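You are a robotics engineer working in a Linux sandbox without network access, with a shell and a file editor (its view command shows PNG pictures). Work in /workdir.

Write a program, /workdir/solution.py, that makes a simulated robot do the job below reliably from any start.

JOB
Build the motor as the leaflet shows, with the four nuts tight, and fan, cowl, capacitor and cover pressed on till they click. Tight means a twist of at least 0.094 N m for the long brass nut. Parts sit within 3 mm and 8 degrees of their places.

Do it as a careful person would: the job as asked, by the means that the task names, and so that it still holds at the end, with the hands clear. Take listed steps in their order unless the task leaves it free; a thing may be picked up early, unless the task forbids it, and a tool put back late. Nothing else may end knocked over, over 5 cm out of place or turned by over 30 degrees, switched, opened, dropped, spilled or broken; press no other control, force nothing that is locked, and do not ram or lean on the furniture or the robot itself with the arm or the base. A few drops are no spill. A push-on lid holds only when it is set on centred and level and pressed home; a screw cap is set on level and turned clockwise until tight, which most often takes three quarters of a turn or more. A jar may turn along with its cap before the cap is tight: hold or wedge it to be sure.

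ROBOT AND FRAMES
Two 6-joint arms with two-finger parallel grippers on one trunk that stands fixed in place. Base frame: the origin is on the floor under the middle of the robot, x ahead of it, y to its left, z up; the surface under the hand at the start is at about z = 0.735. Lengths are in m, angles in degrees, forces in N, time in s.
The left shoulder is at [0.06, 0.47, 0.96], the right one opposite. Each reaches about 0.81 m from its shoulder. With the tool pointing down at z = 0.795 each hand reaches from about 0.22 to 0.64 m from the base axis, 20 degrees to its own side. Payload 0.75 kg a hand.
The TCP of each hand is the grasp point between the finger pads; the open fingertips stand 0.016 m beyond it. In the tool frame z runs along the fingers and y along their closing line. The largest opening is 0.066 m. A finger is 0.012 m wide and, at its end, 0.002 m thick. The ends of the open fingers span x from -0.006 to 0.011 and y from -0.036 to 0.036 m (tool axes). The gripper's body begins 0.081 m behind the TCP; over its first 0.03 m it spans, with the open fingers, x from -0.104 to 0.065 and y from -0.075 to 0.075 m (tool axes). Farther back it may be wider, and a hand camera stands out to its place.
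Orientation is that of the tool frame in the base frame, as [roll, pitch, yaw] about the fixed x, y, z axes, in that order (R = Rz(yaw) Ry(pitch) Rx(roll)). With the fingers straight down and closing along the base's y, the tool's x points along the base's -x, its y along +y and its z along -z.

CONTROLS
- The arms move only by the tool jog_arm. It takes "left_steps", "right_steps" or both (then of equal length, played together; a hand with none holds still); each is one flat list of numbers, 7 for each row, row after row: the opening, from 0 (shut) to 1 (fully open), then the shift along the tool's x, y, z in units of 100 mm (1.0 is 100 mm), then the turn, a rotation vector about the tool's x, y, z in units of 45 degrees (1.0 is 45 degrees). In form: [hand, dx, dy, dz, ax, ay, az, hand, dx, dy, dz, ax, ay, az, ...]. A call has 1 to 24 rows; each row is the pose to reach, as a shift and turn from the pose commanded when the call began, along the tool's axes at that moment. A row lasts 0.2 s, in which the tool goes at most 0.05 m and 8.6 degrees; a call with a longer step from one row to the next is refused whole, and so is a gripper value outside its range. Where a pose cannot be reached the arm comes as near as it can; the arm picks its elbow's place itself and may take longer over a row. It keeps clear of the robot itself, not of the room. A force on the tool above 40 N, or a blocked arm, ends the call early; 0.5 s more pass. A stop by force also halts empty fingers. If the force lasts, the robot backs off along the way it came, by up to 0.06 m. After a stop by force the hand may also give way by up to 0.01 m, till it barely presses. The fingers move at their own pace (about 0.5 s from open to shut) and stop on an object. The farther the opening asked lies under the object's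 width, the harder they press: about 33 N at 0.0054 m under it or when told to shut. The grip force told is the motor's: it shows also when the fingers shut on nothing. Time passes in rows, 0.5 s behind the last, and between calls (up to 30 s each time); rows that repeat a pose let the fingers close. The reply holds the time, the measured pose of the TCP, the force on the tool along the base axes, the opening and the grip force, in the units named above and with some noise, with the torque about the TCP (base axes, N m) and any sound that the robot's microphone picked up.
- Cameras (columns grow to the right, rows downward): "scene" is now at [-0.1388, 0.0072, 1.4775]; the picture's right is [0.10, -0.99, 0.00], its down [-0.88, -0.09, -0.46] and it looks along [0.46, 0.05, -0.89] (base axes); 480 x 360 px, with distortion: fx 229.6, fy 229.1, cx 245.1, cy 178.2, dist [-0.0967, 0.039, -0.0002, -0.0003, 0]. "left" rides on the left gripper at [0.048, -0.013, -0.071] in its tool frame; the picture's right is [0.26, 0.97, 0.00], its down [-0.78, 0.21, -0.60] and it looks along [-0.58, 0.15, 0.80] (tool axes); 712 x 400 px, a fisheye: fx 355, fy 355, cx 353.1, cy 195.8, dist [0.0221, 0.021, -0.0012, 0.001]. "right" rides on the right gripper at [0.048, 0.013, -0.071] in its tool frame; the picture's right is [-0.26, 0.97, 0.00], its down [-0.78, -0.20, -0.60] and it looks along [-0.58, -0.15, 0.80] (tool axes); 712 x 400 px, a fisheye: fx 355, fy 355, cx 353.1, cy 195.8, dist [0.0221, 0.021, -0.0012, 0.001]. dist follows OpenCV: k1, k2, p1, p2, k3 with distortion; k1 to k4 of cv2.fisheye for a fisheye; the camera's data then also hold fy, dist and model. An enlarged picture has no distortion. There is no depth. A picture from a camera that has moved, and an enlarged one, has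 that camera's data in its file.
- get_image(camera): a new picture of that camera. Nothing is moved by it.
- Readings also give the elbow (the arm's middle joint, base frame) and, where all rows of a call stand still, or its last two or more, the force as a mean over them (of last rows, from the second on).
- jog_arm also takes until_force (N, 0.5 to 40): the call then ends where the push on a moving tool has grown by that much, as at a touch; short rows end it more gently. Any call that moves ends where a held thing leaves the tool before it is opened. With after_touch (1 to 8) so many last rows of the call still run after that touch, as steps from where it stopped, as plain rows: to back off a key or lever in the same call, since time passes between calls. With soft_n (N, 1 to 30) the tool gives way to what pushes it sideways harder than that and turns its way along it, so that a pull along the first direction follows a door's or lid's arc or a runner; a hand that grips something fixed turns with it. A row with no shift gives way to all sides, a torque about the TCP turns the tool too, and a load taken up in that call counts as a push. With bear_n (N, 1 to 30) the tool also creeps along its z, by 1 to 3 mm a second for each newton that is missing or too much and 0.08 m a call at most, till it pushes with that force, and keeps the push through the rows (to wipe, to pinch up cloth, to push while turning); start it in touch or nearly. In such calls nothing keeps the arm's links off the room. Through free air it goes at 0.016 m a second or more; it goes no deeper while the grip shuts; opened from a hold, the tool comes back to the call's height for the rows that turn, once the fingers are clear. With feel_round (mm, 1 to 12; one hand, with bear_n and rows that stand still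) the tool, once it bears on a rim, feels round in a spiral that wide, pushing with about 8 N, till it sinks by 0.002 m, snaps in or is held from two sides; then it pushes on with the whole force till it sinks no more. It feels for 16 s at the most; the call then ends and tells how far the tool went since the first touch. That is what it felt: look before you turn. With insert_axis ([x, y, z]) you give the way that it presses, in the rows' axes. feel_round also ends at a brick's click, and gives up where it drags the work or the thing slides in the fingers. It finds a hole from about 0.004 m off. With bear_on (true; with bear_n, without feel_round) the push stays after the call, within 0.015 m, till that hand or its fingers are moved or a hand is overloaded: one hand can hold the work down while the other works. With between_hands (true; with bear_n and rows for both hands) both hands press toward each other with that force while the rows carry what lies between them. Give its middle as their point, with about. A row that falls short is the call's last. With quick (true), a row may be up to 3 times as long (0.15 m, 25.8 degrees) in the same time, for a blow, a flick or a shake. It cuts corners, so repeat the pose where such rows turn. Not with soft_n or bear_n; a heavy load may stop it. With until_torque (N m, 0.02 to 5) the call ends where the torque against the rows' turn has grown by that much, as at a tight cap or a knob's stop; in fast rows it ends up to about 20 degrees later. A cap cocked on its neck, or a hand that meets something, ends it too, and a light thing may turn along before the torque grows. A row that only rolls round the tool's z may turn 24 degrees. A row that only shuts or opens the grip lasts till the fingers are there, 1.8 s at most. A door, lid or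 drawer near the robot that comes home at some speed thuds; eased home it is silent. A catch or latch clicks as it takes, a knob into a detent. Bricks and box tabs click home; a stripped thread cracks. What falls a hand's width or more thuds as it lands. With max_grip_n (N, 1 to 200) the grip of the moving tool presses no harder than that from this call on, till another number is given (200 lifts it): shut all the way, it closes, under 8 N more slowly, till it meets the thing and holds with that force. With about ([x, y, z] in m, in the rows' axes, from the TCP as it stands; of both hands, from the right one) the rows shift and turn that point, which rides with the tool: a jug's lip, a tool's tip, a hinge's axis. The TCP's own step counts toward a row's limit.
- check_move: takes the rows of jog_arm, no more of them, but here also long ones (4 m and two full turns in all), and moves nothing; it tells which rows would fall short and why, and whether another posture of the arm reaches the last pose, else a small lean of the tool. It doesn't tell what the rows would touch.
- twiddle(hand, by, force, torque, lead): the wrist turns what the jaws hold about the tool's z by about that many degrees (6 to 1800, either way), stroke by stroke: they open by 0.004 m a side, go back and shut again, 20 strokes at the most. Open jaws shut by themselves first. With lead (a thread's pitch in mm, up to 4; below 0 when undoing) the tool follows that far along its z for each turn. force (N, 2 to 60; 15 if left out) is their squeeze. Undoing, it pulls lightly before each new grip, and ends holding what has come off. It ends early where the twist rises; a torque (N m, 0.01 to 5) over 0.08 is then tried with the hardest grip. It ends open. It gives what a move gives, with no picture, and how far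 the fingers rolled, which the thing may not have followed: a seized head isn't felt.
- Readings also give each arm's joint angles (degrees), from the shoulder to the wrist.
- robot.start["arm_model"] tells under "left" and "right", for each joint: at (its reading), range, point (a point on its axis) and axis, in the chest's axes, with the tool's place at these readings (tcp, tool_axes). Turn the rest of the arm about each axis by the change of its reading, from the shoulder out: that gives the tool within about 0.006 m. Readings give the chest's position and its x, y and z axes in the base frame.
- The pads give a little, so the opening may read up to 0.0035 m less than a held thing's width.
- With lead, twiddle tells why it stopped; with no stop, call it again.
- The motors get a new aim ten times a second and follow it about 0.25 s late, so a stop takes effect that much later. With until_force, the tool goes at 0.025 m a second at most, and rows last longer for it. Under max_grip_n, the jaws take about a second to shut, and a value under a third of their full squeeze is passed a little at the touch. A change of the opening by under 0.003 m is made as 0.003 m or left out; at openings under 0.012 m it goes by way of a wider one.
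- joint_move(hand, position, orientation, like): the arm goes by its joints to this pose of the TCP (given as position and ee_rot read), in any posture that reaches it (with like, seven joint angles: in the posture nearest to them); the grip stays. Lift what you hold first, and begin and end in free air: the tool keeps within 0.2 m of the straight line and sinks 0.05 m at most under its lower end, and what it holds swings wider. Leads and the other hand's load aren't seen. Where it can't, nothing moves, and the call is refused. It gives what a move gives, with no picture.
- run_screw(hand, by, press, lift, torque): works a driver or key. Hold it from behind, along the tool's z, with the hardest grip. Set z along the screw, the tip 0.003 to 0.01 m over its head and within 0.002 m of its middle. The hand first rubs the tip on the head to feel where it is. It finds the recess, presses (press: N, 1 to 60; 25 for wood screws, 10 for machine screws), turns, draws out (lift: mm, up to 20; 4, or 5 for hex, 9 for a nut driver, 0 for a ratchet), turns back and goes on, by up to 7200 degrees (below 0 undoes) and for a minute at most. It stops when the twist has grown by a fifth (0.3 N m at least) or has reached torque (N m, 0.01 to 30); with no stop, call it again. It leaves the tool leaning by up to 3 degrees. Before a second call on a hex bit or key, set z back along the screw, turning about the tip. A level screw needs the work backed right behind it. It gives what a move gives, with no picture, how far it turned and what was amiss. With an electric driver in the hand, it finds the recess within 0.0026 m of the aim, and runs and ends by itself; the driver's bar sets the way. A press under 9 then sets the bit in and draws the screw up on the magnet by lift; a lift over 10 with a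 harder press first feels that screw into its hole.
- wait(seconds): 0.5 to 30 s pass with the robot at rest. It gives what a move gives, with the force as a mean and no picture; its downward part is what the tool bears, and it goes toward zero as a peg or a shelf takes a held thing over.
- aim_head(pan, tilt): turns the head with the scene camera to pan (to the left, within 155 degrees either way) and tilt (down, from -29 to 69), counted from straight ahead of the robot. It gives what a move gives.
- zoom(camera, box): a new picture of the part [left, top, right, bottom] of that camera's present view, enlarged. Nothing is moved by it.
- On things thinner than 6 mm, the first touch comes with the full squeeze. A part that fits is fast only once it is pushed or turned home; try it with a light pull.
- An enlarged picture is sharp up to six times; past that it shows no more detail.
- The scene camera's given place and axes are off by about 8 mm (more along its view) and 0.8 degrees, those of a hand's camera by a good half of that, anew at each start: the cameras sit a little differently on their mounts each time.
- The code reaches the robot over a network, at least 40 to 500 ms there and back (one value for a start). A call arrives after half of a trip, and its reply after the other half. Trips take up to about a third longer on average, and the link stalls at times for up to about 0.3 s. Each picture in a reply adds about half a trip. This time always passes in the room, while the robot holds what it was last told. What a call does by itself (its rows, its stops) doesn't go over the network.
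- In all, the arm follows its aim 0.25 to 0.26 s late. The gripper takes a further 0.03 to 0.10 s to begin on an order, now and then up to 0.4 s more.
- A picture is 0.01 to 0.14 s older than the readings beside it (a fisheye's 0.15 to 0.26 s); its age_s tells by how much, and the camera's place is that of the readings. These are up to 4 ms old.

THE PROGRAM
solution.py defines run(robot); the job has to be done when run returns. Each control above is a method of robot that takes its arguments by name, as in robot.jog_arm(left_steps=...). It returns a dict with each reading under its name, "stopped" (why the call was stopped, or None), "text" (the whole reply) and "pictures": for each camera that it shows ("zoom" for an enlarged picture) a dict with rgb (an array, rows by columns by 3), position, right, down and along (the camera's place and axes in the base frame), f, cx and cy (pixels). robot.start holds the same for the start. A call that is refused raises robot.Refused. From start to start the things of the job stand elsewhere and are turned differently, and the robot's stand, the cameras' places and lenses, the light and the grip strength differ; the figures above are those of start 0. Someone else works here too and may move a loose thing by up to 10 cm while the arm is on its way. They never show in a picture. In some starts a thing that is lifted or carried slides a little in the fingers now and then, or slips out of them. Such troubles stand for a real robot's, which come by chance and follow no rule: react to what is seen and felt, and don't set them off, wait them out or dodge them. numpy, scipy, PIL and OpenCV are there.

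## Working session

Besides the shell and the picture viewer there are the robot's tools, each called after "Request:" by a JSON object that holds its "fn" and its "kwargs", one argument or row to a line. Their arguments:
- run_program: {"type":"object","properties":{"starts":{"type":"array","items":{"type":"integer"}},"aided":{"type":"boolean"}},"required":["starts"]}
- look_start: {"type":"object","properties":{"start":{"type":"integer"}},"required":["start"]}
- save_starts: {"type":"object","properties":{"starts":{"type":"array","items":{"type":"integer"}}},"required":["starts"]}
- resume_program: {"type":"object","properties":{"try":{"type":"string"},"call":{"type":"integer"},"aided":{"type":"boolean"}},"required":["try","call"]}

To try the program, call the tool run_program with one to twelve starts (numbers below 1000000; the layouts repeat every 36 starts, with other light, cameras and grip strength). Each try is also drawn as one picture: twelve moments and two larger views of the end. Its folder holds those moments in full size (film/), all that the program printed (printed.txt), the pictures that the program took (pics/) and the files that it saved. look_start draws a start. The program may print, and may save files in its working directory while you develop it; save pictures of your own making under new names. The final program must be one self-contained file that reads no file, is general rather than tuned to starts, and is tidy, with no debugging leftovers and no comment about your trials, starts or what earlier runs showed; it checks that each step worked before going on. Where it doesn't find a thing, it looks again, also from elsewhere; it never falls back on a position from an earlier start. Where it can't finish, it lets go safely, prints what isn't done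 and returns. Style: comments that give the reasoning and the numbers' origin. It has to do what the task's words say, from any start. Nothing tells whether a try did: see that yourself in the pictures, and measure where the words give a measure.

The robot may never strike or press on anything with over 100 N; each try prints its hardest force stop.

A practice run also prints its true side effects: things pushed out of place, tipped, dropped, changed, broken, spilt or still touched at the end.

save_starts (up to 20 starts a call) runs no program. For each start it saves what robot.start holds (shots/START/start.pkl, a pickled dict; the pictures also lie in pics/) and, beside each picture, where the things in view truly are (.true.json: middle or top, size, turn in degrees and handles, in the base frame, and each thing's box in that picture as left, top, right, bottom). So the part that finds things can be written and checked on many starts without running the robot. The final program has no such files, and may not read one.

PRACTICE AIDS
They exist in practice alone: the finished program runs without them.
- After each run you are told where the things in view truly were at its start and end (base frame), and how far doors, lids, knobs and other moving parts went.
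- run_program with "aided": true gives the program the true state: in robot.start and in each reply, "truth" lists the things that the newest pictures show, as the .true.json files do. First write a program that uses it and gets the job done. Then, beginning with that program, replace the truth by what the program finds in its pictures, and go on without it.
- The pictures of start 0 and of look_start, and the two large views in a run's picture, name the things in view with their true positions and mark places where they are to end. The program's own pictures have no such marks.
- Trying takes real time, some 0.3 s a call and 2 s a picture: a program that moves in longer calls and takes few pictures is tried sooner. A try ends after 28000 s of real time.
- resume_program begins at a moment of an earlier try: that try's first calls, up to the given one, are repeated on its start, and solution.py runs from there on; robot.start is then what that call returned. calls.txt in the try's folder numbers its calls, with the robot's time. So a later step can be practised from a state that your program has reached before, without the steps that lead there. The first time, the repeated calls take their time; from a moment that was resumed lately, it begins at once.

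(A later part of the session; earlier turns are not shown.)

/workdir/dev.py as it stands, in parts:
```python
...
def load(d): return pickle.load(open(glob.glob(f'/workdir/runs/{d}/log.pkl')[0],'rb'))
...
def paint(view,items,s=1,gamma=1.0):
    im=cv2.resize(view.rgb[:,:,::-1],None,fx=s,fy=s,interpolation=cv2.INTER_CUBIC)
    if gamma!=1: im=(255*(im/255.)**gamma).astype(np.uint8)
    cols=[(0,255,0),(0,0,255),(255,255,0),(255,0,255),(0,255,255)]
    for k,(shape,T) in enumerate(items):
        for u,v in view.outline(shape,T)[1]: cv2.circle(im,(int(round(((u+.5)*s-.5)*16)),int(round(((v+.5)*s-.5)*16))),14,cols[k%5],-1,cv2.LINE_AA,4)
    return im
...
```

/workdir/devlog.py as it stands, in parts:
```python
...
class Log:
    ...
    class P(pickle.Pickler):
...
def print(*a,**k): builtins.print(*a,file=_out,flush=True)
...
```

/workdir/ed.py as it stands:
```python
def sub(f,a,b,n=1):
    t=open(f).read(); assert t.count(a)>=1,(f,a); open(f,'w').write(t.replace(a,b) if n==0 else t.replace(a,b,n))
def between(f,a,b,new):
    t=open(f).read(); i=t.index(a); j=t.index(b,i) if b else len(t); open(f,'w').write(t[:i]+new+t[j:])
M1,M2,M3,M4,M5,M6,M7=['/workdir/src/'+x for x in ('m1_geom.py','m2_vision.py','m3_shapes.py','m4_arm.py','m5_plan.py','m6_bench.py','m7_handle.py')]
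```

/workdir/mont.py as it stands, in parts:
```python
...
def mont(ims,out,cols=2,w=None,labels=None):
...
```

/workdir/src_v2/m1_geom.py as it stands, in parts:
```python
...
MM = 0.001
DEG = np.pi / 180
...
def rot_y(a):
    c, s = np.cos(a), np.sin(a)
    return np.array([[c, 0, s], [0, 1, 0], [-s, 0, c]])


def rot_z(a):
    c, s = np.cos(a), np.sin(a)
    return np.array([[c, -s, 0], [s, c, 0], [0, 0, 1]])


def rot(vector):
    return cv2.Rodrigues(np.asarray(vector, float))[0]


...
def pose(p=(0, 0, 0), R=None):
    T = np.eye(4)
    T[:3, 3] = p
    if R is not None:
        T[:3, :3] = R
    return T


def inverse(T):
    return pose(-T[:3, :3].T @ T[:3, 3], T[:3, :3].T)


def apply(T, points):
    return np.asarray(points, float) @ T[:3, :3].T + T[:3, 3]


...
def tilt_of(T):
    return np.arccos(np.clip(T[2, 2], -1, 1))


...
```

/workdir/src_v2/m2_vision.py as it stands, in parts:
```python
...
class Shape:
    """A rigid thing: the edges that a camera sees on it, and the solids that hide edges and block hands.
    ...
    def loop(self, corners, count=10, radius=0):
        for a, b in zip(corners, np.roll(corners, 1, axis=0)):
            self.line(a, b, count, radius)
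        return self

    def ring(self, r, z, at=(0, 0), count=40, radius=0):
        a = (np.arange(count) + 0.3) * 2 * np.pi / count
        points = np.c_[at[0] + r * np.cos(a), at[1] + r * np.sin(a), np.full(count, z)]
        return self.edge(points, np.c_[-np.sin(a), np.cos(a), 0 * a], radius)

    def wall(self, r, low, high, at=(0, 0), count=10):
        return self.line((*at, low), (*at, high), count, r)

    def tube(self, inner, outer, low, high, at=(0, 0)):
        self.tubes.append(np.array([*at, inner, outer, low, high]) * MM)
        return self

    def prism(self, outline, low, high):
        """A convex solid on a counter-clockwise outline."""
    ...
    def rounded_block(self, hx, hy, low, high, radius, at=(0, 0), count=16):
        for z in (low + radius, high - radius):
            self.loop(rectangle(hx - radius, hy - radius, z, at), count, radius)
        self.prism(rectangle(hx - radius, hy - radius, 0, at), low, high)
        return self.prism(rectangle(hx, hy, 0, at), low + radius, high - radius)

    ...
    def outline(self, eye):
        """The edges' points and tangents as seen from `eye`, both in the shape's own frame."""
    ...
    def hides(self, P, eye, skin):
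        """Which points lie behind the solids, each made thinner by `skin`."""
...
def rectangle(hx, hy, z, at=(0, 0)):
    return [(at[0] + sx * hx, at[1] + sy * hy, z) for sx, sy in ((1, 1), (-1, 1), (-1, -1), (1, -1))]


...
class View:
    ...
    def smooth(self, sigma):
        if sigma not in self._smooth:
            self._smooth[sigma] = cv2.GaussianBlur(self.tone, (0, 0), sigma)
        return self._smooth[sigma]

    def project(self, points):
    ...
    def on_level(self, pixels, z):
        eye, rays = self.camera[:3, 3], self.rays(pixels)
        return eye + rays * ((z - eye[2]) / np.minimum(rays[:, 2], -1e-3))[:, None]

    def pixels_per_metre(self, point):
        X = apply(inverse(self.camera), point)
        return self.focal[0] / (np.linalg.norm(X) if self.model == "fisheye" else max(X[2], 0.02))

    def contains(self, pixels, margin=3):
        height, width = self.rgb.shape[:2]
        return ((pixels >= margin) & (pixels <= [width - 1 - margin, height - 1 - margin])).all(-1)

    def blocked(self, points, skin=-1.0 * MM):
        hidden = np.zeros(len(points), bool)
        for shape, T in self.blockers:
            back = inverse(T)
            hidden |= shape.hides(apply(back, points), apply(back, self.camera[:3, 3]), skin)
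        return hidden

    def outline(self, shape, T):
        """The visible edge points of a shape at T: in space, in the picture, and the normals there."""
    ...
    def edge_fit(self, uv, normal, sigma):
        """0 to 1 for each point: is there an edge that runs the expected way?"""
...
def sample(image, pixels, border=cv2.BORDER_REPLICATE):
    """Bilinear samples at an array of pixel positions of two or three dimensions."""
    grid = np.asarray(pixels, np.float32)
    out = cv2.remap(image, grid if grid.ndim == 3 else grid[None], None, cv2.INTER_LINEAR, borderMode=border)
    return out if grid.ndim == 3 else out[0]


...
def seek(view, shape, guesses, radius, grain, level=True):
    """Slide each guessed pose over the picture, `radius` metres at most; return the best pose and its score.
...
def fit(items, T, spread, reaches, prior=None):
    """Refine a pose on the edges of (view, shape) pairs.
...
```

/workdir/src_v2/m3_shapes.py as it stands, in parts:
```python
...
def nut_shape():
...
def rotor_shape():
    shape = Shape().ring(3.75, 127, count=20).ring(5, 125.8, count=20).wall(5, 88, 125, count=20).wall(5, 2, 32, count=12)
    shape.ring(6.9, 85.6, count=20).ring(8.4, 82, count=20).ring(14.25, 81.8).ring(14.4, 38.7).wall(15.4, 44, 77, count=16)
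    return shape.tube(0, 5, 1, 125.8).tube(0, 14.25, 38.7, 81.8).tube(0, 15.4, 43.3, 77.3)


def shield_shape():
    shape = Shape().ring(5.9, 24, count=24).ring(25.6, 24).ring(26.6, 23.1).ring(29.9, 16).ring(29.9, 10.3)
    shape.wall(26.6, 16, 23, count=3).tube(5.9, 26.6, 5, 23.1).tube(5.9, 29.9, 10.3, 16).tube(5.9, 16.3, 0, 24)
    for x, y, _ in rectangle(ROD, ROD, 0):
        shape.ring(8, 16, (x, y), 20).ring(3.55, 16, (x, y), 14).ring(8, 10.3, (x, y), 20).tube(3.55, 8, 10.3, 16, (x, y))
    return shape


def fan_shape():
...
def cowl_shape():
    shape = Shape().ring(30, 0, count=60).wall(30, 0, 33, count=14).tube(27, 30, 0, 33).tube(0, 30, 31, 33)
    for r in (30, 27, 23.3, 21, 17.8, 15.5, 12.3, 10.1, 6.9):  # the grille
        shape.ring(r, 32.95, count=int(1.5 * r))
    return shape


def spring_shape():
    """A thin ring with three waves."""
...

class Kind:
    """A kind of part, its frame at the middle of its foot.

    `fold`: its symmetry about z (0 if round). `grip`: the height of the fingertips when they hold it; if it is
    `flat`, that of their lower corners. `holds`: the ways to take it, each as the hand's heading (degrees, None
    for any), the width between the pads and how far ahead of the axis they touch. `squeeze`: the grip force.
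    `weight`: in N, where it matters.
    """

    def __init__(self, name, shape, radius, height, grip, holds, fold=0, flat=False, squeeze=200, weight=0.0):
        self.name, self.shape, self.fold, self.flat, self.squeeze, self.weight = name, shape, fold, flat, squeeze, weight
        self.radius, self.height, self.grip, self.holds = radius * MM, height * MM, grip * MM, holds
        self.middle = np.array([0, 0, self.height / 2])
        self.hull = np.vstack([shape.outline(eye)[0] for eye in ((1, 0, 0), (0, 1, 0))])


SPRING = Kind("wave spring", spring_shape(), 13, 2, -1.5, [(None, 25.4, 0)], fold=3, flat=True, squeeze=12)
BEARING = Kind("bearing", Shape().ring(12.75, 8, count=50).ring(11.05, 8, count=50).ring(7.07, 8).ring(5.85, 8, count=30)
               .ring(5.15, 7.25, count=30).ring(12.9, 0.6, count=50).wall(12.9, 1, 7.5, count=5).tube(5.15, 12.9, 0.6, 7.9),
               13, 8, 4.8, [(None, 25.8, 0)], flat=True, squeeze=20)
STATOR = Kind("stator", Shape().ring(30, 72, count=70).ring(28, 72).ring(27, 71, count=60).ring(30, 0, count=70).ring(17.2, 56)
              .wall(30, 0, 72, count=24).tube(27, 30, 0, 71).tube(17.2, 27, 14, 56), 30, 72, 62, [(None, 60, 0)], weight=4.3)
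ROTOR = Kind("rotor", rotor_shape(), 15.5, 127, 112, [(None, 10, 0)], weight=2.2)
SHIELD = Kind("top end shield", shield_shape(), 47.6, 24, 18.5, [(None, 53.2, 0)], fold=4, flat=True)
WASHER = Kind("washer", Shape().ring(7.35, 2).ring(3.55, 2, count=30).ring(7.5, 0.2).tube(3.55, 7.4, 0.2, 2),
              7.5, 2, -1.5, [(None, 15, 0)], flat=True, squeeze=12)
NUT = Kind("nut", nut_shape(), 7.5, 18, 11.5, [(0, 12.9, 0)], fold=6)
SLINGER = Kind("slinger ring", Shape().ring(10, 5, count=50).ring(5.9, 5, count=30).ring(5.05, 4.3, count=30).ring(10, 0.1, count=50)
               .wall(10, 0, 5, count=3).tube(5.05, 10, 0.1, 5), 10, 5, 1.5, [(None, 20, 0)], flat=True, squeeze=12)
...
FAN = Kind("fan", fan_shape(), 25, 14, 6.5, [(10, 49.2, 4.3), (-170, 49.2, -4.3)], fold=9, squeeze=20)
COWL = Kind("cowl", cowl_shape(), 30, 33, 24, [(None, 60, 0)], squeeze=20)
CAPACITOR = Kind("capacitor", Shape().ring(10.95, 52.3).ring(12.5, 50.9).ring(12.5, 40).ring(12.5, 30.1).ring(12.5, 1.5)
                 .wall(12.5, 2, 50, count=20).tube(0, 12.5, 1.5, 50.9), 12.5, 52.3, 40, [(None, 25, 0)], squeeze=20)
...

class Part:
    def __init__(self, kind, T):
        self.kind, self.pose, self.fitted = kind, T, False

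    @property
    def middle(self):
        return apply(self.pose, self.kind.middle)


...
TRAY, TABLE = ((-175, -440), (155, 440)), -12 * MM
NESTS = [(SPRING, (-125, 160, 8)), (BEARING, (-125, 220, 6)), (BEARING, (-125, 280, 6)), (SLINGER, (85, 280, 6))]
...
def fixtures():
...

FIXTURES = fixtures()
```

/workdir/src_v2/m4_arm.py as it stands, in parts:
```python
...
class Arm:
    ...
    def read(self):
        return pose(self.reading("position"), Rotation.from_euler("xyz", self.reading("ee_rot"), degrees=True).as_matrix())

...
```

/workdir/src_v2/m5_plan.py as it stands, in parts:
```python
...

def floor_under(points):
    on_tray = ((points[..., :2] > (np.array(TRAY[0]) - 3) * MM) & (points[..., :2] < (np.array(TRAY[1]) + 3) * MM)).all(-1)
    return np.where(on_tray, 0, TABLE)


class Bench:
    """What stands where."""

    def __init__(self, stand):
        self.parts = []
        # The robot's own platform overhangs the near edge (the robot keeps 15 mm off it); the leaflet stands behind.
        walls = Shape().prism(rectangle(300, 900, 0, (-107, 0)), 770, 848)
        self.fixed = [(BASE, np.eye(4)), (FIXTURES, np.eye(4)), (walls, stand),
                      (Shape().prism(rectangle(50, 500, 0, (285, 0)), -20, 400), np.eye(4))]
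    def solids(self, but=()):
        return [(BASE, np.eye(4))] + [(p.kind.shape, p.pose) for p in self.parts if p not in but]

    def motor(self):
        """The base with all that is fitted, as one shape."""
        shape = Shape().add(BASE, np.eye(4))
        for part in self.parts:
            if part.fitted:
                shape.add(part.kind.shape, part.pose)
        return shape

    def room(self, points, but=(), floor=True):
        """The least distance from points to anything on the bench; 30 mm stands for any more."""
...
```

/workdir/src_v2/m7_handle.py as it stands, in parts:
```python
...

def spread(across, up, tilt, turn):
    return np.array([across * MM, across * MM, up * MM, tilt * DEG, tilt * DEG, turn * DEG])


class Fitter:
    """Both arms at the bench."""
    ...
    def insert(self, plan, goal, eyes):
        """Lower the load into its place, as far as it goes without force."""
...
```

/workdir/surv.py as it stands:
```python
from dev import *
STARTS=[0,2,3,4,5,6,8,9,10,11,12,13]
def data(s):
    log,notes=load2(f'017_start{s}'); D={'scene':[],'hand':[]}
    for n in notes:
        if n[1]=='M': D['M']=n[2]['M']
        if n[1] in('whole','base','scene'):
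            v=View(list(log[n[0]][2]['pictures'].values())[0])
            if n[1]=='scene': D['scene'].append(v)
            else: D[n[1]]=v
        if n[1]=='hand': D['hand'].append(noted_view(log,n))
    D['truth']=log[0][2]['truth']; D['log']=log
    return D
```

View /workdir/tmp/m.png

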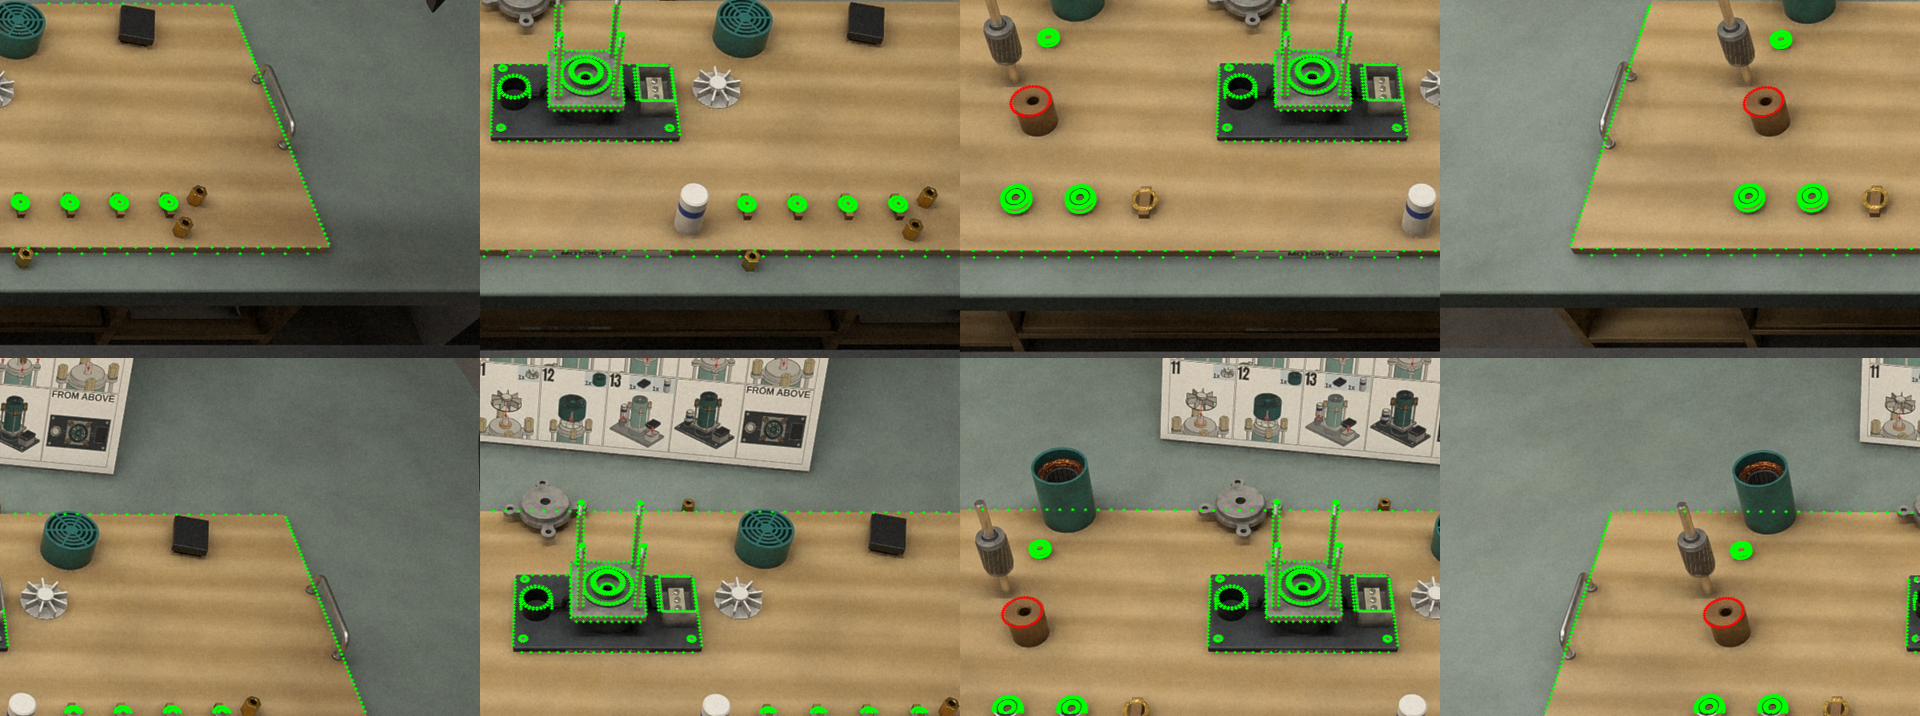

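```bash
cd /workdir && cat > tmp/f1.py <<'EOF'
import sys; sys.path.insert(0,'/workdir')
from surv import *
KN={'wave spring':SPRING,'small ball bearing':BEARING,'small stator':STATOR,'small rotor':ROTOR,'top end shield':SHIELD,'tie rod washer':WASHER,'slinger ring':SLINGER,'long brass nut':NUT,'cooling fan':FAN,'fan cowl':COWL,'white capacitor':CAPACITOR}
ST=pickle.load(open('tmp/sceneT.pkl','rb'))
res={}
def feat(rgb):
    l=np.log(rgb.astype(np.float32)+6); return np.stack([l[...,1],l[...,0]-l[...,1],l[...,2]-l[...,1]],-1)
for s in STARTS:
    D=data(s)
    for v in D['scene']: v.camera=inverse(ST[s])@v.given
    for cam in('scene','hand'):
      for v in D[cam]:
        h,w=v.rgb.shape[:2]; g=np.stack(np.meshgrid(np.arange(2,w,4),np.arange(2,h,4)),-1).reshape(-1,2); P=v.on_level(g,0)
        F=feat(v.rgb); on=(floor_under(P)==0)&~v.blocked(P)
        if on.sum()<500: continue
        wood=np.median(F[g[on,1],g[on,0]],0); res.setdefault(('wood',cam),[]).append(wood)
        tb=(~on)&(P[:,0]>.16)&(P[:,0]<.23)
        if tb.sum()>100: res.setdefault(('table',cam),[]).append(np.median(F[g[tb,1],g[tb,0]],0)-wood)
        for x in D['truth']:
            k=KN.get(x['name'])
            if not k: continue
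            T=pose(np.array(x['centre'])-D['M']-k.middle,rot_z(x['yaw']*DEG))
            if abs(T[2,3])>.002 and not any(k is kk for kk,p in NESTS): continue
            if not v.contains(v.project(apply(T,k.hull))).all() or v.blocked(apply(T,k.hull)).any(): continue
            Q=v.on_level(np.stack(np.meshgrid(np.arange(-110,110,2),np.arange(-110,110,2)),-1).reshape(-1,2)+np.round(v.project(apply(T,k.middle))),-.02); uv=np.round(v.project(Q)).astype(int)
            m=k.shape.hides(apply(inverse(T),Q),apply(inverse(T),v.camera[:3,3]),0.3*MM)&v.contains(uv)
            if m.sum()>5: res.setdefault((k.name,cam),[]).append(np.median(F[uv[m,1],uv[m,0]],0)-wood)
for k in sorted(res): a=np.array(res[k]); print('%-16s %-6s'%k,len(a),np.median(a,0),a.std(0),a.min(0),a.max(0))
D=data(8); mont([v.rgb[:,:,::-1] for v in D['hand']],'tmp/m.png',4,480)
EOF
python3 tmp/f1.py
```

```text
bearing          hand   29 [-0.34 -0.14  0.28] [0.15 0.03 0.04] [-0.73 -0.16  0.1 ] [-0.08 -0.03  0.3 ]
bearing          scene  51 [-0.33 -0.12  0.26] [0.11 0.02 0.02] [-0.62 -0.15  0.21] [-0.14 -0.09  0.29]
cowl             hand   4 [-0.75 -0.68  0.19] [0.04 0.04 0.01] [-0.81 -0.73  0.16] [-0.7  -0.61  0.2 ]
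cowl             scene  5 [-0.63 -0.68  0.21] [0.01 0.01 0.01] [-0.63 -0.68  0.19] [-0.62 -0.67  0.22]
fan              hand   31 [-0.02 -0.14  0.25] [0.09 0.01 0.01] [-0.34 -0.15  0.23] [ 0.16 -0.12  0.27]
fan              scene  25 [ 0.05 -0.14  0.28] [0.04 0.01 0.01] [-0.03 -0.15  0.25] [ 0.12 -0.13  0.3 ]
nut              hand   69 [-0.53  0.21 -0.65] [0.18 0.08 0.21] [-0.81 -0.1  -0.89] [0.12 0.26 0.21]
nut              scene  91 [-0.6   0.22 -0.66] [0.06 0.05 0.12] [-0.68  0.05 -0.8 ] [-0.44  0.24 -0.23]
rotor            hand   16 [-0.46 -0.07  0.14] [0.09 0.02 0.03] [-0.67 -0.11  0.09] [-0.36 -0.04  0.23]
rotor            scene  16 [-0.54 -0.04  0.11] [0.05 0.02 0.02] [-0.67 -0.08  0.08] [-0.45 -0.02  0.16]
slinger ring     hand   36 [-0.35  0.48 -0.51] [0.18 0.31 0.25] [-0.94 -0.63 -0.64] [-0.2   0.55  0.27]
slinger ring     scene  44 [-0.35  0.48 -0.47] [0.04 0.12 0.14] [-0.44 -0.09 -0.52] [-0.27  0.52  0.22]
stator           hand   17 [-0.74 -0.56  0.17] [0.08 0.1  0.02] [-0.89 -0.69  0.1 ] [-0.59 -0.32  0.2 ]
stator           scene  20 [-0.81 -0.52  0.17] [0.09 0.05 0.04] [-1.06 -0.59  0.11] [-0.67 -0.45  0.24]
table            hand   95 [-0.09 -0.24  0.24] [0.13 0.02 0.01] [-1.02 -0.26  0.22] [ 0.05 -0.15  0.26]
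table            scene  58 [-0.06 -0.25  0.26] [0.06 0.01 0.01] [-0.18 -0.26  0.24] [ 0.04 -0.23  0.29]
top end shield   hand   20 [-0.08 -0.13  0.25] [0.08 0.   0.01] [-0.26 -0.14  0.24] [ 0.06 -0.13  0.27]
top end shield   scene  19 [-0.05 -0.14  0.27] [0.04 0.   0.01] [-0.15 -0.14  0.26] [ 0.03 -0.13  0.28]
washer           hand   56 [ 0.42 -0.16  0.27] [0.25 0.03 0.04] [-0.34 -0.2   0.17] [ 0.67 -0.08  0.35]
washer           scene  96 [-0.11 -0.13  0.25] [0.1  0.01 0.01] [-0.28 -0.15  0.22] [ 0.18 -0.11  0.28]
wave spring      hand   15 [ 0.    0.04 -0.37] [0.07 0.02 0.06] [-0.14  0.   -0.43] [ 0.15  0.06 -0.22]
wave spring      scene  21 [-0.08  0.05 -0.34] [0.12 0.02 0.03] [-0.35  0.02 -0.38] [ 0.06  0.08 -0.28]
wood             hand   96 [ 5.01  0.18 -0.32] [0.11 0.03 0.04] [ 4.75  0.13 -0.42] [ 5.25  0.27 -0.25]
wood             scene  96 [ 5.02  0.18 -0.35] [0.14 0.02 0.03] [ 4.72  0.14 -0.4 ] [ 5.32  0.24 -0.29]
```

View /workdir/tmp/m.png

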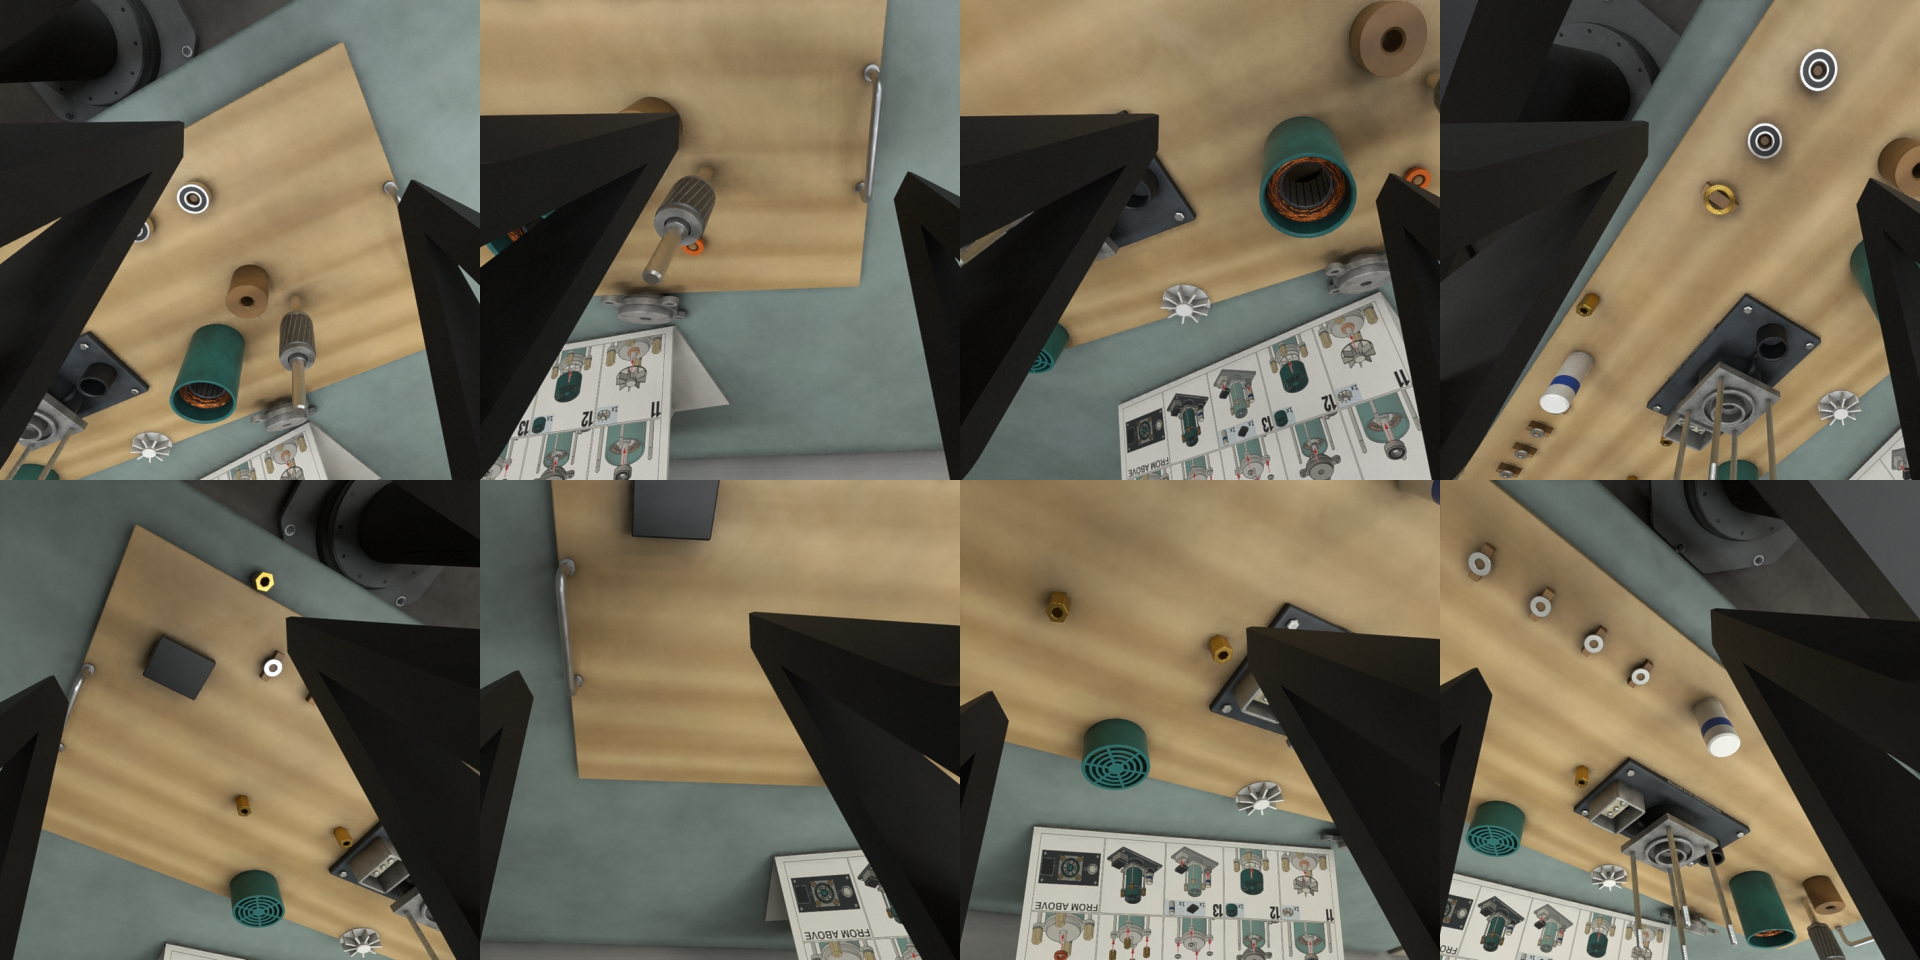

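```bash
cd /workdir && git mv 2>/dev/null; mv src/m7_handle.py src/m8_handle.py && mv src/m6_bench.py src/m7_setup.py && python3 - <<'EOF'
import re
t=open('ed.py').read()
t=t[:t.index('M1,M2')]+"M1,M2,M3,M4,M5,M6,M7,M8,M9=['/workdir/src/'+x for x in ('m1_geom.py','m2_vision.py','m3_shapes.py','m4_arm.py','m5_plan.py','m6_find.py','m7_setup.py','m8_handle.py','m9_job.py')]\n"
open('ed.py','w').write(t)
from ed import *
between(M3,'class Kind:','class Part:','''# Colours as the logarithms of red and of blue over green, less those of the tray's wood (which takes out a
# camera's colour cast), with a tolerance.
GREY, TEAL, BRASS, GOLD, ORANGE = (-0.135, 0.265, 0.05), (-0.64, 0.19, 0.15), (0.22, -0.66, 0.2), (0.05, -0.35, 0.1), (0.5, -0.5, 0.15)
BLACK = (-0.16, 0.33, 0.15)


class Kind:
    """A kind of part, its frame at the middle of its foot.

    `fold`: its symmetry about z (0 if round). `grip`: the height of the fingertips when they hold it; if it is
    `flat`, that of their lower corners. `holds`: the ways to take it, each as the hand's heading (degrees, None
    for any), the width between the pads and how far ahead of the axis they touch. `squeeze`: the grip force.
    `weight`: in N, where it matters. `lies`: it can rest on its side.
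    """

    def __init__(self, name, shape, colour, radius, height, grip, holds, fold=0, flat=False, squeeze=200, weight=0.0, lies=False):
        self.name, self.shape, self.colour, self.holds, self.fold = name, shape, colour, holds, fold
        self.flat, self.squeeze, self.weight, self.lies = flat, squeeze, weight, lies
        self.radius, self.height, self.grip = radius * MM, height * MM, grip * MM
        self.middle, self.size = np.array([0, 0, self.height / 2]), np.hypot(self.radius, self.height / 2)
        round_ = np.arange(0, 360, 22.5) * DEG
        self.hull = np.vstack([shape.edges[shape.edges[:, 6] == 0, :3], shape.outline((0, 0, 1))[0]]
                              + [np.c_[x + r * np.cos(round_), y + r * np.sin(round_), np.full(16, z)]
                                 for x, y, _, r, low, high in shape.tubes for z in (low, high)])


SPRING = Kind("wave spring", spring_shape(), GOLD, 13, 2, -1.5, [(None, 25.4, 0)], fold=3, flat=True, squeeze=12)
BEARING = Kind("bearing", Shape().ring(12.75, 8, count=50).ring(11.05, 8, count=50).ring(7.07, 8).ring(5.85, 8, count=30)
               .ring(5.15, 7.25, count=30).ring(12.9, 0.6, count=50).wall(12.9, 1, 7.5, count=5).tube(5.15, 12.9, 0.6, 7.9),
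               GREY, 13, 8, 4.8, [(None, 25.8, 0)], flat=True, squeeze=20)
STATOR = Kind("stator", Shape().ring(30, 72, count=70).ring(28, 72).ring(27, 71, count=60).ring(30, 0, count=70).ring(17.2, 56)
              .wall(30, 0, 72, count=24).tube(27, 30, 0, 71).tube(17.2, 27, 14, 56),
              TEAL, 30, 72, 62, [(None, 60, 0)], weight=4.3, lies=True)
ROTOR = Kind("rotor", rotor_shape(), GREY, 15.5, 127, 112, [(None, 10, 0)], weight=2.2, lies=True)
SHIELD = Kind("top end shield", shield_shape(), GREY, 47.6, 24, 18.5, [(None, 53.2, 0)], fold=4, flat=True)
WASHER = Kind("washer", Shape().ring(7.35, 2).ring(3.55, 2, count=30).ring(7.5, 0.2).tube(3.55, 7.4, 0.2, 2),
              GREY, 7.5, 2, -1.5, [(None, 15, 0)], flat=True, squeeze=12)
NUT = Kind("nut", nut_shape(), BRASS, 7.5, 18, 11.5, [(0, 12.9, 0)], fold=6, lies=True)
SLINGER = Kind("slinger ring", Shape().ring(10, 5, count=50).ring(5.9, 5, count=30).ring(5.05, 4.3, count=30).ring(10, 0.1, count=50)
               .wall(10, 0, 5, count=3).tube(5.05, 10, 0.1, 5), ORANGE, 10, 5, 1.5, [(None, 20, 0)], flat=True, squeeze=12)
# Of nine blades none are opposite, so the fan is taken by one of them.
FAN = Kind("fan", fan_shape(), GREY, 25, 14, 4.5, [(180, 1.8, -23.5)], fold=9, flat=True)
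COWL = Kind("cowl", cowl_shape(), TEAL, 30, 33, 24, [(None, 60, 0)], squeeze=20, lies=True)
CAPACITOR = Kind("capacitor", Shape().ring(10.95, 52.3).ring(12.5, 50.9).ring(12.5, 40).ring(12.5, 30.1).ring(12.5, 1.5)
                 .wall(12.5, 2, 50, count=20).tube(0, 12.5, 1.5, 50.9), GREY, 12.5, 52.3, 40, [(None, 25, 0)], squeeze=20, lies=True)
COVER = Kind("cover", Shape().rounded_block(24.9, 18.9, 6.4, 16.4, 1.2, count=14).loop(rectangle(21.3, 15.3, 0.3), 8)
             .prism(rectangle(21.3, 15.3, 0), 0.3, 6.4), BLACK, 31, 16.4, 9.5, [(0, 37.8, 0), (90, 49.8, 0)], fold=2, flat=True, squeeze=20)
KIT = {STATOR: 1, COWL: 1, COVER: 1, SHIELD: 1, FAN: 1, ROTOR: 1, CAPACITOR: 1, NUT: 4, BEARING: 2, SLINGER: 1, SPRING: 1, WASHER: 4}


''')
sub(M3,'''FIXTURES = fixtures()''','''FIXTURES = fixtures()
# The tray's solid ends a little under its top, so that it hides nothing that lies on it.
TRAY_SHAPE = Shape().loop(rectangle(165, 440, 0, (-10, 0)), 60).prism(rectangle(163, 438, 0, (-10, 0)), -12, -1.5)''')
between(M5,'def floor_under','class Bench','''def floor_under(points, margin=3 * MM):
    on_tray = (points[..., :2] > np.array(TRAY[0]) * MM - margin) & (points[..., :2] < np.array(TRAY[1]) * MM + margin)
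    return np.where(on_tray.all(-1), 0, TABLE)


''')
EOF
cat > src/m6_find.py <<'EOF'
# ---------------------------------------------------------------- finding loose parts

def spread(across, up, tilt, turn):
    return np.array([across * MM, across * MM, up * MM, tilt * DEG, tilt * DEG, turn * DEG])


def turns(kind, step):
    """Turns about its axis that cover all looks of a part, `step` metres apart at its rim."""
    period = 2 * np.pi / kind.fold if kind.fold else 0
    return np.linspace(0, period, 1 + int(period * kind.radius / step), endpoint=False)


def set_down(kind, R, at, level):
    """The pose in which a part, turned by R, has its middle over `at` and its lowest point at `level`."""
    middle = R @ kind.middle
    return pose([at[0] - middle[0], at[1] - middle[1], level - (kind.hull @ R[2]).min() * (R[2, 2] < 0.999)], R)


def on_side(kind, heading):
    """Lying with its top toward `heading`; a hexagon lies on a flat."""
    return rot_z(heading) @ rot_y(np.pi / 2) @ rot_z(np.pi / 2)


def resting_poses(kind, view, pixel, reach, lying):
    """The ways in which a part seen within `reach` metres of a pixel may rest there."""
    attitudes = ([on_side(kind, a * DEG) for a in range(0, 180 if kind is NUT else 360, 10)] if lying
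                 else [rot_z(a) for a in turns(kind, 4 * MM)])
    poses = []
    for level, margin in ((0, reach), (TABLE, -reach)):
        at = view.on_level(pixel, level + (kind.radius if lying else kind.height / 2))[0]
        if floor_under(at, margin) == level:
            poses += [set_down(kind, R, at, level) for R in attitudes]
    # A wide part that stands over the tray's edge tips outward till its rim meets the table.
    at = view.on_level(pixel, TABLE / 3 + kind.height / 2)[0]
    beyond = np.r_[at[:2] - np.array(TRAY[1]) * MM, np.array(TRAY[0]) * MM - at[:2]]
    if not lying and kind.radius > 20 * MM and -reach < beyond.max() < kind.size + reach:
        hinge = rot_z(beyond.argmax() * np.pi / 2) @ [0, 1, 0]
        for tilt, R in itertools.product((14 * DEG, 26 * DEG), attitudes):
            R = rot(hinge * tilt) @ R
            poses.append(set_down(kind, R, at, TABLE))
    return poses


def leans(T):
    return 5 * DEG < tilt_of(T) < 60 * DEG


def refine(view, kind, T, reaches):
    """Fit a resting part to one view: only a leaning one may change its tilt and height."""
    if leans(T):
        doubt = spread(4, 3, 6, 8)
    else:
        doubt = spread(4, 0.3, 0.4, 8)
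    if not kind.fold and tilt_of(T) < 60 * DEG:
        doubt[5] = 1e-4
    return fit([(view, kind.shape)], T, doubt, reaches)


def likeness(view, kind, wood):
    """0 to 1 for each pixel: has it the colour of this kind of part?"""
    light = 2 * np.log(view.smooth(1.5)) - wood
    red, blue, tolerance = kind.colour
    like = np.exp(-((light[..., 0] - light[..., 1] - red) ** 2 + (light[..., 2] - light[..., 1] - blue) ** 2) / (2 * tolerance ** 2))
    # Black is under a third as bright as the wood, all else over a quarter.
    return like * (light[..., 1] < -0.9 if kind.colour is BLACK else light[..., 1] > -1.4)


def pixel_grid(view, step=4):
    height, width = view.rgb.shape[:2]
    return np.stack(np.meshgrid(np.arange(step // 2, width, step), np.arange(step // 2, height, step)), -1)


def judge(view, kind, T, wood):
    """0 to 1: how well a view bears out the edges and the colour of a part at T."""
    P, uv, normal = view.outline(kind.shape, T)
    eye = apply(inverse(T), view.camera[:3, 3])
    if len(P) < 0.3 * (~kind.shape.hides(kind.shape.outline(eye)[0], eye, 0.1 * MM)).sum():
        return 0.0
    inside = np.random.default_rng(0).uniform(uv.min(0), uv.max(0), (400, 2))
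    behind = view.on_level(inside, 2 * TABLE)
    inside = inside[kind.shape.hides(apply(inverse(T), behind), eye, 0.3 * MM) & ~view.blocked(view.on_level(inside, P[:, 2].mean()))]
    colour = sample(likeness(view, kind, wood), inside).mean() if len(inside) else 0
    judge.last = view.edge_fit(uv, normal, 1.0).mean(), colour  # DEV
    return view.edge_fit(uv, normal, 1.0).mean() * min(1, colour / 0.3)


def search(bench, views):
    """Look for the parts whose places are unknown in views of one camera; those that are found join the bench."""
    own = [list(view.blockers) for view in views]
    floors, free, wood = [], [], []
    for view in views:
        view.blockers += bench.solids() + bench.fixed[1:] + [(TRAY_SHAPE, np.eye(4))]
        grid = pixel_grid(view)
        floor = view.on_level(grid.reshape(-1, 2), 0)
        floors.append(floor)
        free.append(~view.blocked(floor, -2.5 * MM) & (floor_under(floor, 0.14) == 0))
        wood.append(view.tone[tuple(grid.reshape(-1, 2)[free[-1] & (floor_under(floor) == 0)].T[::-1])])
    wood = 2 * np.log(np.median(np.vstack(wood), axis=0))

    def seeds(kind):
        """The best-seen patches of the kind's colour, as views and pixels."""
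        found = []
        for view, floor, clear in zip(views, floors, free):
            grid = pixel_grid(view)
            if clear.any():
                radius = min(kind.size, 1.3 * kind.radius) * view.pixels_per_metre(np.median(floor[clear], axis=0)) / 4
                like = likeness(view, kind, wood)[grid[..., 1], grid[..., 0]] * clear.reshape(grid.shape[:2])
                mass = cv2.GaussianBlur(like.astype(np.float32), (0, 0), 0.6 * radius, borderType=cv2.BORDER_CONSTANT)
                for row, column in np.argwhere((mass == cv2.dilate(mass, np.ones((5, 5)))) & (mass > 0.05)):
                    aside = np.abs(grid[row, column] / view.rgb.shape[1::-1] - 0.5).max()
                    found.append((mass[row, column] * (1 - aside), view, grid[row, column]))
        kept = []
        for _, view, pixel in sorted(found, key=lambda seed: -seed[0]):
            at = view.on_level(pixel, kind.height / 2)[0]
            if all(np.linalg.norm(at - other) > max(kind.size, 15 * MM) for *_, other in kept):
                kept.append((view, pixel, at))
        return [seed[:2] for seed in kept[:bench.missing(kind) + 4]]

    def examine(kind, view, pixel, lying):
        reach = max(8 * MM, 0.45 * kind.size)
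        slid = [seek(view, kind.shape, [T], reach, np.clip(kind.size / 15, 0.7 * MM, 2 * MM))
                for T in resting_poses(kind, view, pixel, reach, lying)]
        fitted = [refine(view, kind, T, np.array([2.5, 2, 1.5, 1, 1]) * MM)[0] for T, _ in sorted(slid, key=lambda s: -s[1])[:3]]
        return max([(judge(view, kind, T, wood), T) for T in fitted], key=lambda found: found[0], default=(0, None))

    # Clear finds come first and big parts before small ones, as what has been found explains its patch.
    tried = {}
    for enough in (0.4, 0.25):
        for kind in KIT:
            for view, pixel in seeds(kind) if bench.missing(kind) else ():
                key = (kind, view, *pixel)
                if key not in tried:
                    tried[key] = examine(kind, view, pixel, False)
                    if kind.lies and tried[key][0] < 0.5:
                        tried[key] = max(tried[key], examine(kind, view, pixel, True), key=lambda found: found[0])
                    if VERBOSE and tried[key][1] is not None: judge(view, kind, tried[key][1], wood); print("    try", kind.name, "%.2f" % tried[key][0], np.array(getattr(judge, "last", 0)), tried[key][1][:3, 3] / MM, "%.0f" % (tilt_of(tried[key][1]) / DEG))  # DEV
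                score, T = tried[key]
                part = Part(kind, T)
                if score > enough and bench.missing(kind) and bench.room(part.middle[None], floor=False) > 0:
                    bench.parts.append(part)
                    part.score = score  # DEV
                    for k, other in enumerate(views):
                        other.blockers.append((kind.shape, T))
                        free[k] &= ~kind.shape.hides(apply(inverse(T), floors[k]), apply(inverse(T), other.camera[:3, 3]), -2.5 * MM)
                    if not bench.missing(kind):
                        break
    for view, blockers in zip(views, own):
        view.blockers = blockers
VERBOSE = False  # DEV
EOF
python3 - <<'EOF'
from ed import *
sub(M5,'''    def motor(self):''','''    def missing(self, kind):
        return KIT[kind] - sum(part.kind is kind for part in self.parts)

    def motor(self):''')
sub(M8,'''def spread(across, up, tilt, turn):
    return np.array([across * MM, across * MM, up * MM, tilt * DEG, tilt * DEG, turn * DEG])


''','')
EOF
cat > tmp/f2.py <<'EOF'
import sys; sys.path.insert(0,'/workdir')
from surv import *
import dev
KN={'wave spring':SPRING,'small ball bearing':BEARING,'small stator':STATOR,'small rotor':ROTOR,'top end shield':SHIELD,'tie rod washer':WASHER,'slinger ring':SLINGER,'long brass nut':NUT,'cooling fan':FAN,'fan cowl':COWL,'white capacitor':CAPACITOR}
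ST=pickle.load(open('tmp/sceneT.pkl','rb'))
dev.VERBOSE='v' in sys.argv; ims=[]
for s in [int(a) for a in sys.argv[1:] if a.isdigit()] or STARTS:
    D=data(s); t=time.time()
    for v in D['scene']: v.camera=inverse(ST[s])@v.given
    b=Bench(pose(-D['M']))
    for k,p in NESTS: b.parts.append(Part(k,pose(np.array(p)*MM)))
    search(b,D['scene']); n=len(b.parts); t1=time.time()-t
    for v in D['hand']:
        if any(b.missing(k) for k in KIT): search(b,[v])
    print('start',s,'%.0fs %.0fs'%(t1,time.time()-t-t1),'missing',[k.name for k in KIT if b.missing(k)])
    o=[]
    for i,p in enumerate(b.parts[8:]):
        c=[np.array(x['centre'])-D['M']-p.middle for x in D['truth'] if KN.get(x['name']) is p.kind]
        e=min(np.linalg.norm(x) for x in c)/MM if c else -1
        o.append('%s%s %.2f e%.0f'%('H:'*(i+8>=n),p.kind.name[:5],p.score,e)+(' t%.0f'%(tilt_of(p.pose)/DEG) if tilt_of(p.pose)>3*DEG else '')+(' z%.0f'%(p.pose[2,3]/MM) if p.pose[2,3]<-.002 else ''))
    print('   ',' | '.join(o))
    pickle.dump((D['M'],[(p.kind.name,p.pose) for p in b.parts]),open(f'tmp/lay{s}.pkl','wb'))
    ims+=[paint(w,[(p.kind.shape,p.pose) for p in b.parts[8:]]) for w in D['scene']]
mont(ims[:16],'tmp/m.png',4,480)
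EOF
python3 tmp/f2.py 6 13 v
```

```text
    try stator 0.81 [0.81 0.54] [166.89  11.79  -8.49] 22
    try cover 0.36 [0.84 0.13] [-172.15 -362.54   -0.23] 1
    try top end shield 0.59 [0.59 0.78] [152.42 182.93 -11.81] 0
    try fan 0.20 [0.21 0.3 ] [214.45 398.3  -11.94] 0
    try fan 0.19 [0.19 0.32] [-193.65 -370.93   -3.25] 34
    try fan 0.16 [0.19 0.26] [169.8  -70.12  -5.12] 13
    try fan 0.17 [0.22 0.23] [ 164.21 -295.18  -11.14] 44
    try fan 0.06 [0.06 0.27] [-214.5  -495.96  -12.04] 0
    try rotor 0.68 [0.68 0.34] [138.15 360.79  -0.12] 0
    try capacitor 0.22 [0.22 0.43] [-201.23 -366.99    0.45] 90
    try capacitor 0.54 [0.73 0.22] [157.64 -68.13 -11.73] 1
    try nut 0.76 [0.76 0.35] [-207.04  -64.44   -5.71] 90
    try nut 0.68 [0.68 0.6 ] [ 144.57 -219.5    -0.12] 1
    try nut 0.25 [0.44 0.17] [-254.18  377.5    -5.54] 90
    try fan 0.13 [0.13 0.3 ] [-183.72  -31.12  -12.02] 0
    try fan 0.05 [0.06 0.25] [-104.63 -448.68   -1.43] 40
    try fan 0.09 [0.11 0.24] [-191.72  193.46  -11.95] 0
    try nut 0.60 [0.6  0.66] [-207.08  -66.49   -5.55] 90
start 6 4s 2s missing ['cowl', 'fan', 'nut']
    stato 0.81 e10 t22 z-8 | top e 0.59 e17 z-12 | rotor 0.68 e0 | capac 0.54 e-1 z-12 | nut 0.76 e0 t90 z-6 | nut 0.68 e1 | cover 0.36 e-1 | nut 0.25 e415 t90 z-6
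    try stator 0.83 [0.83 0.55] [160.92 260.75 -11.96] 1
    try cover 0.35 [0.36 0.3 ] [-243.12  154.74  -12.  ] 0
    try cover 0.42 [0.42 0.32] [-249.24  -38.53  -12.02] 0
    try top end shield 0.54 [0.54 0.82] [157.95  64.29 -11.98] 1
    try fan 0.09 [0.1  0.28] [-219.19 -487.27  -12.02] 0
    try fan 0.21 [0.21 0.31] [ 230.95 -224.78  -12.01] 0
    try fan 0.10 [0.1  0.38] [-231.81 -525.56  -11.98] 1
    try fan 0.00 [0.01 0.23] [155.77 542.32 -12.01] 0
    try fan 0.15 [0.15 0.31] [-231.46  475.74  -11.99] 0
    try rotor 0.19 [0.19 0.73] [ 183.31 -225.59   -0.02] 1
    try rotor 0.19 [0.22 0.26] [-229.98 -388.14    3.45] 90
    try rotor 0.26 [0.36 0.22] [-246.73  388.24    3.39] 90
    try rotor 0.05 [0.07 0.2 ] [158.45 406.73   3.4 ] 90
    try rotor 0.08 [0.14 0.17] [ 75.5  337.24   0.11] 1
    try capacitor 0.28 [0.28 0.78] [ 243.61 -206.36    0.47] 90
    try capacitor 0.25 [0.27 0.28] [-236.67 -453.4     0.51] 90
    try capacitor 0.35 [0.35 0.42] [-236.71 -506.8     0.53] 90
    try capacitor 0.07 [0.13 0.16] [-168.95 -471.31    0.53] 90
    try capacitor 0.26 [0.26 0.37] [-236.35  448.66    0.56] 90
    try nut 0.63 [0.63 0.34] [-184.63 -148.16  -12.1 ] 1
    try nut 0.58 [0.58 0.38] [ 162.53 -100.    -12.01] 1
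    try nut 0.23 [0.32 0.22] [-240.41  404.46   -5.57] 90
    try nut 0.17 [0.27 0.2 ] [-240.64 -122.46   -5.56] 90
    try nut 0.09 [0.15 0.17] [-236.51    3.82   -5.55] 90
    try nut 0.15 [0.21 0.22] [-240.9  -189.09   -5.55] 90
    try nut 0.10 [0.21 0.15] [-240.13 -169.94   -5.54] 90
    try nut 0.07 [0.14 0.14] [-239.81  124.36   -5.55] 90
    try nut 0.18 [0.45 0.12] [-240.43  -75.91   -5.55] 90
    try nut 0.25 [0.46 0.16] [-174.29 -153.1    -5.7 ] 90
start 13 6s 2s missing ['cowl', 'fan', 'nut']
    stato 0.83 e19 z-12 | cover 0.42 e-1 z-12 | top e 0.54 e18 z-12 | nut 0.63 e0 z-12 | nut 0.58 e0 z-12 | rotor 0.26 e310 t90 | capac 0.25 e-1 t90
```

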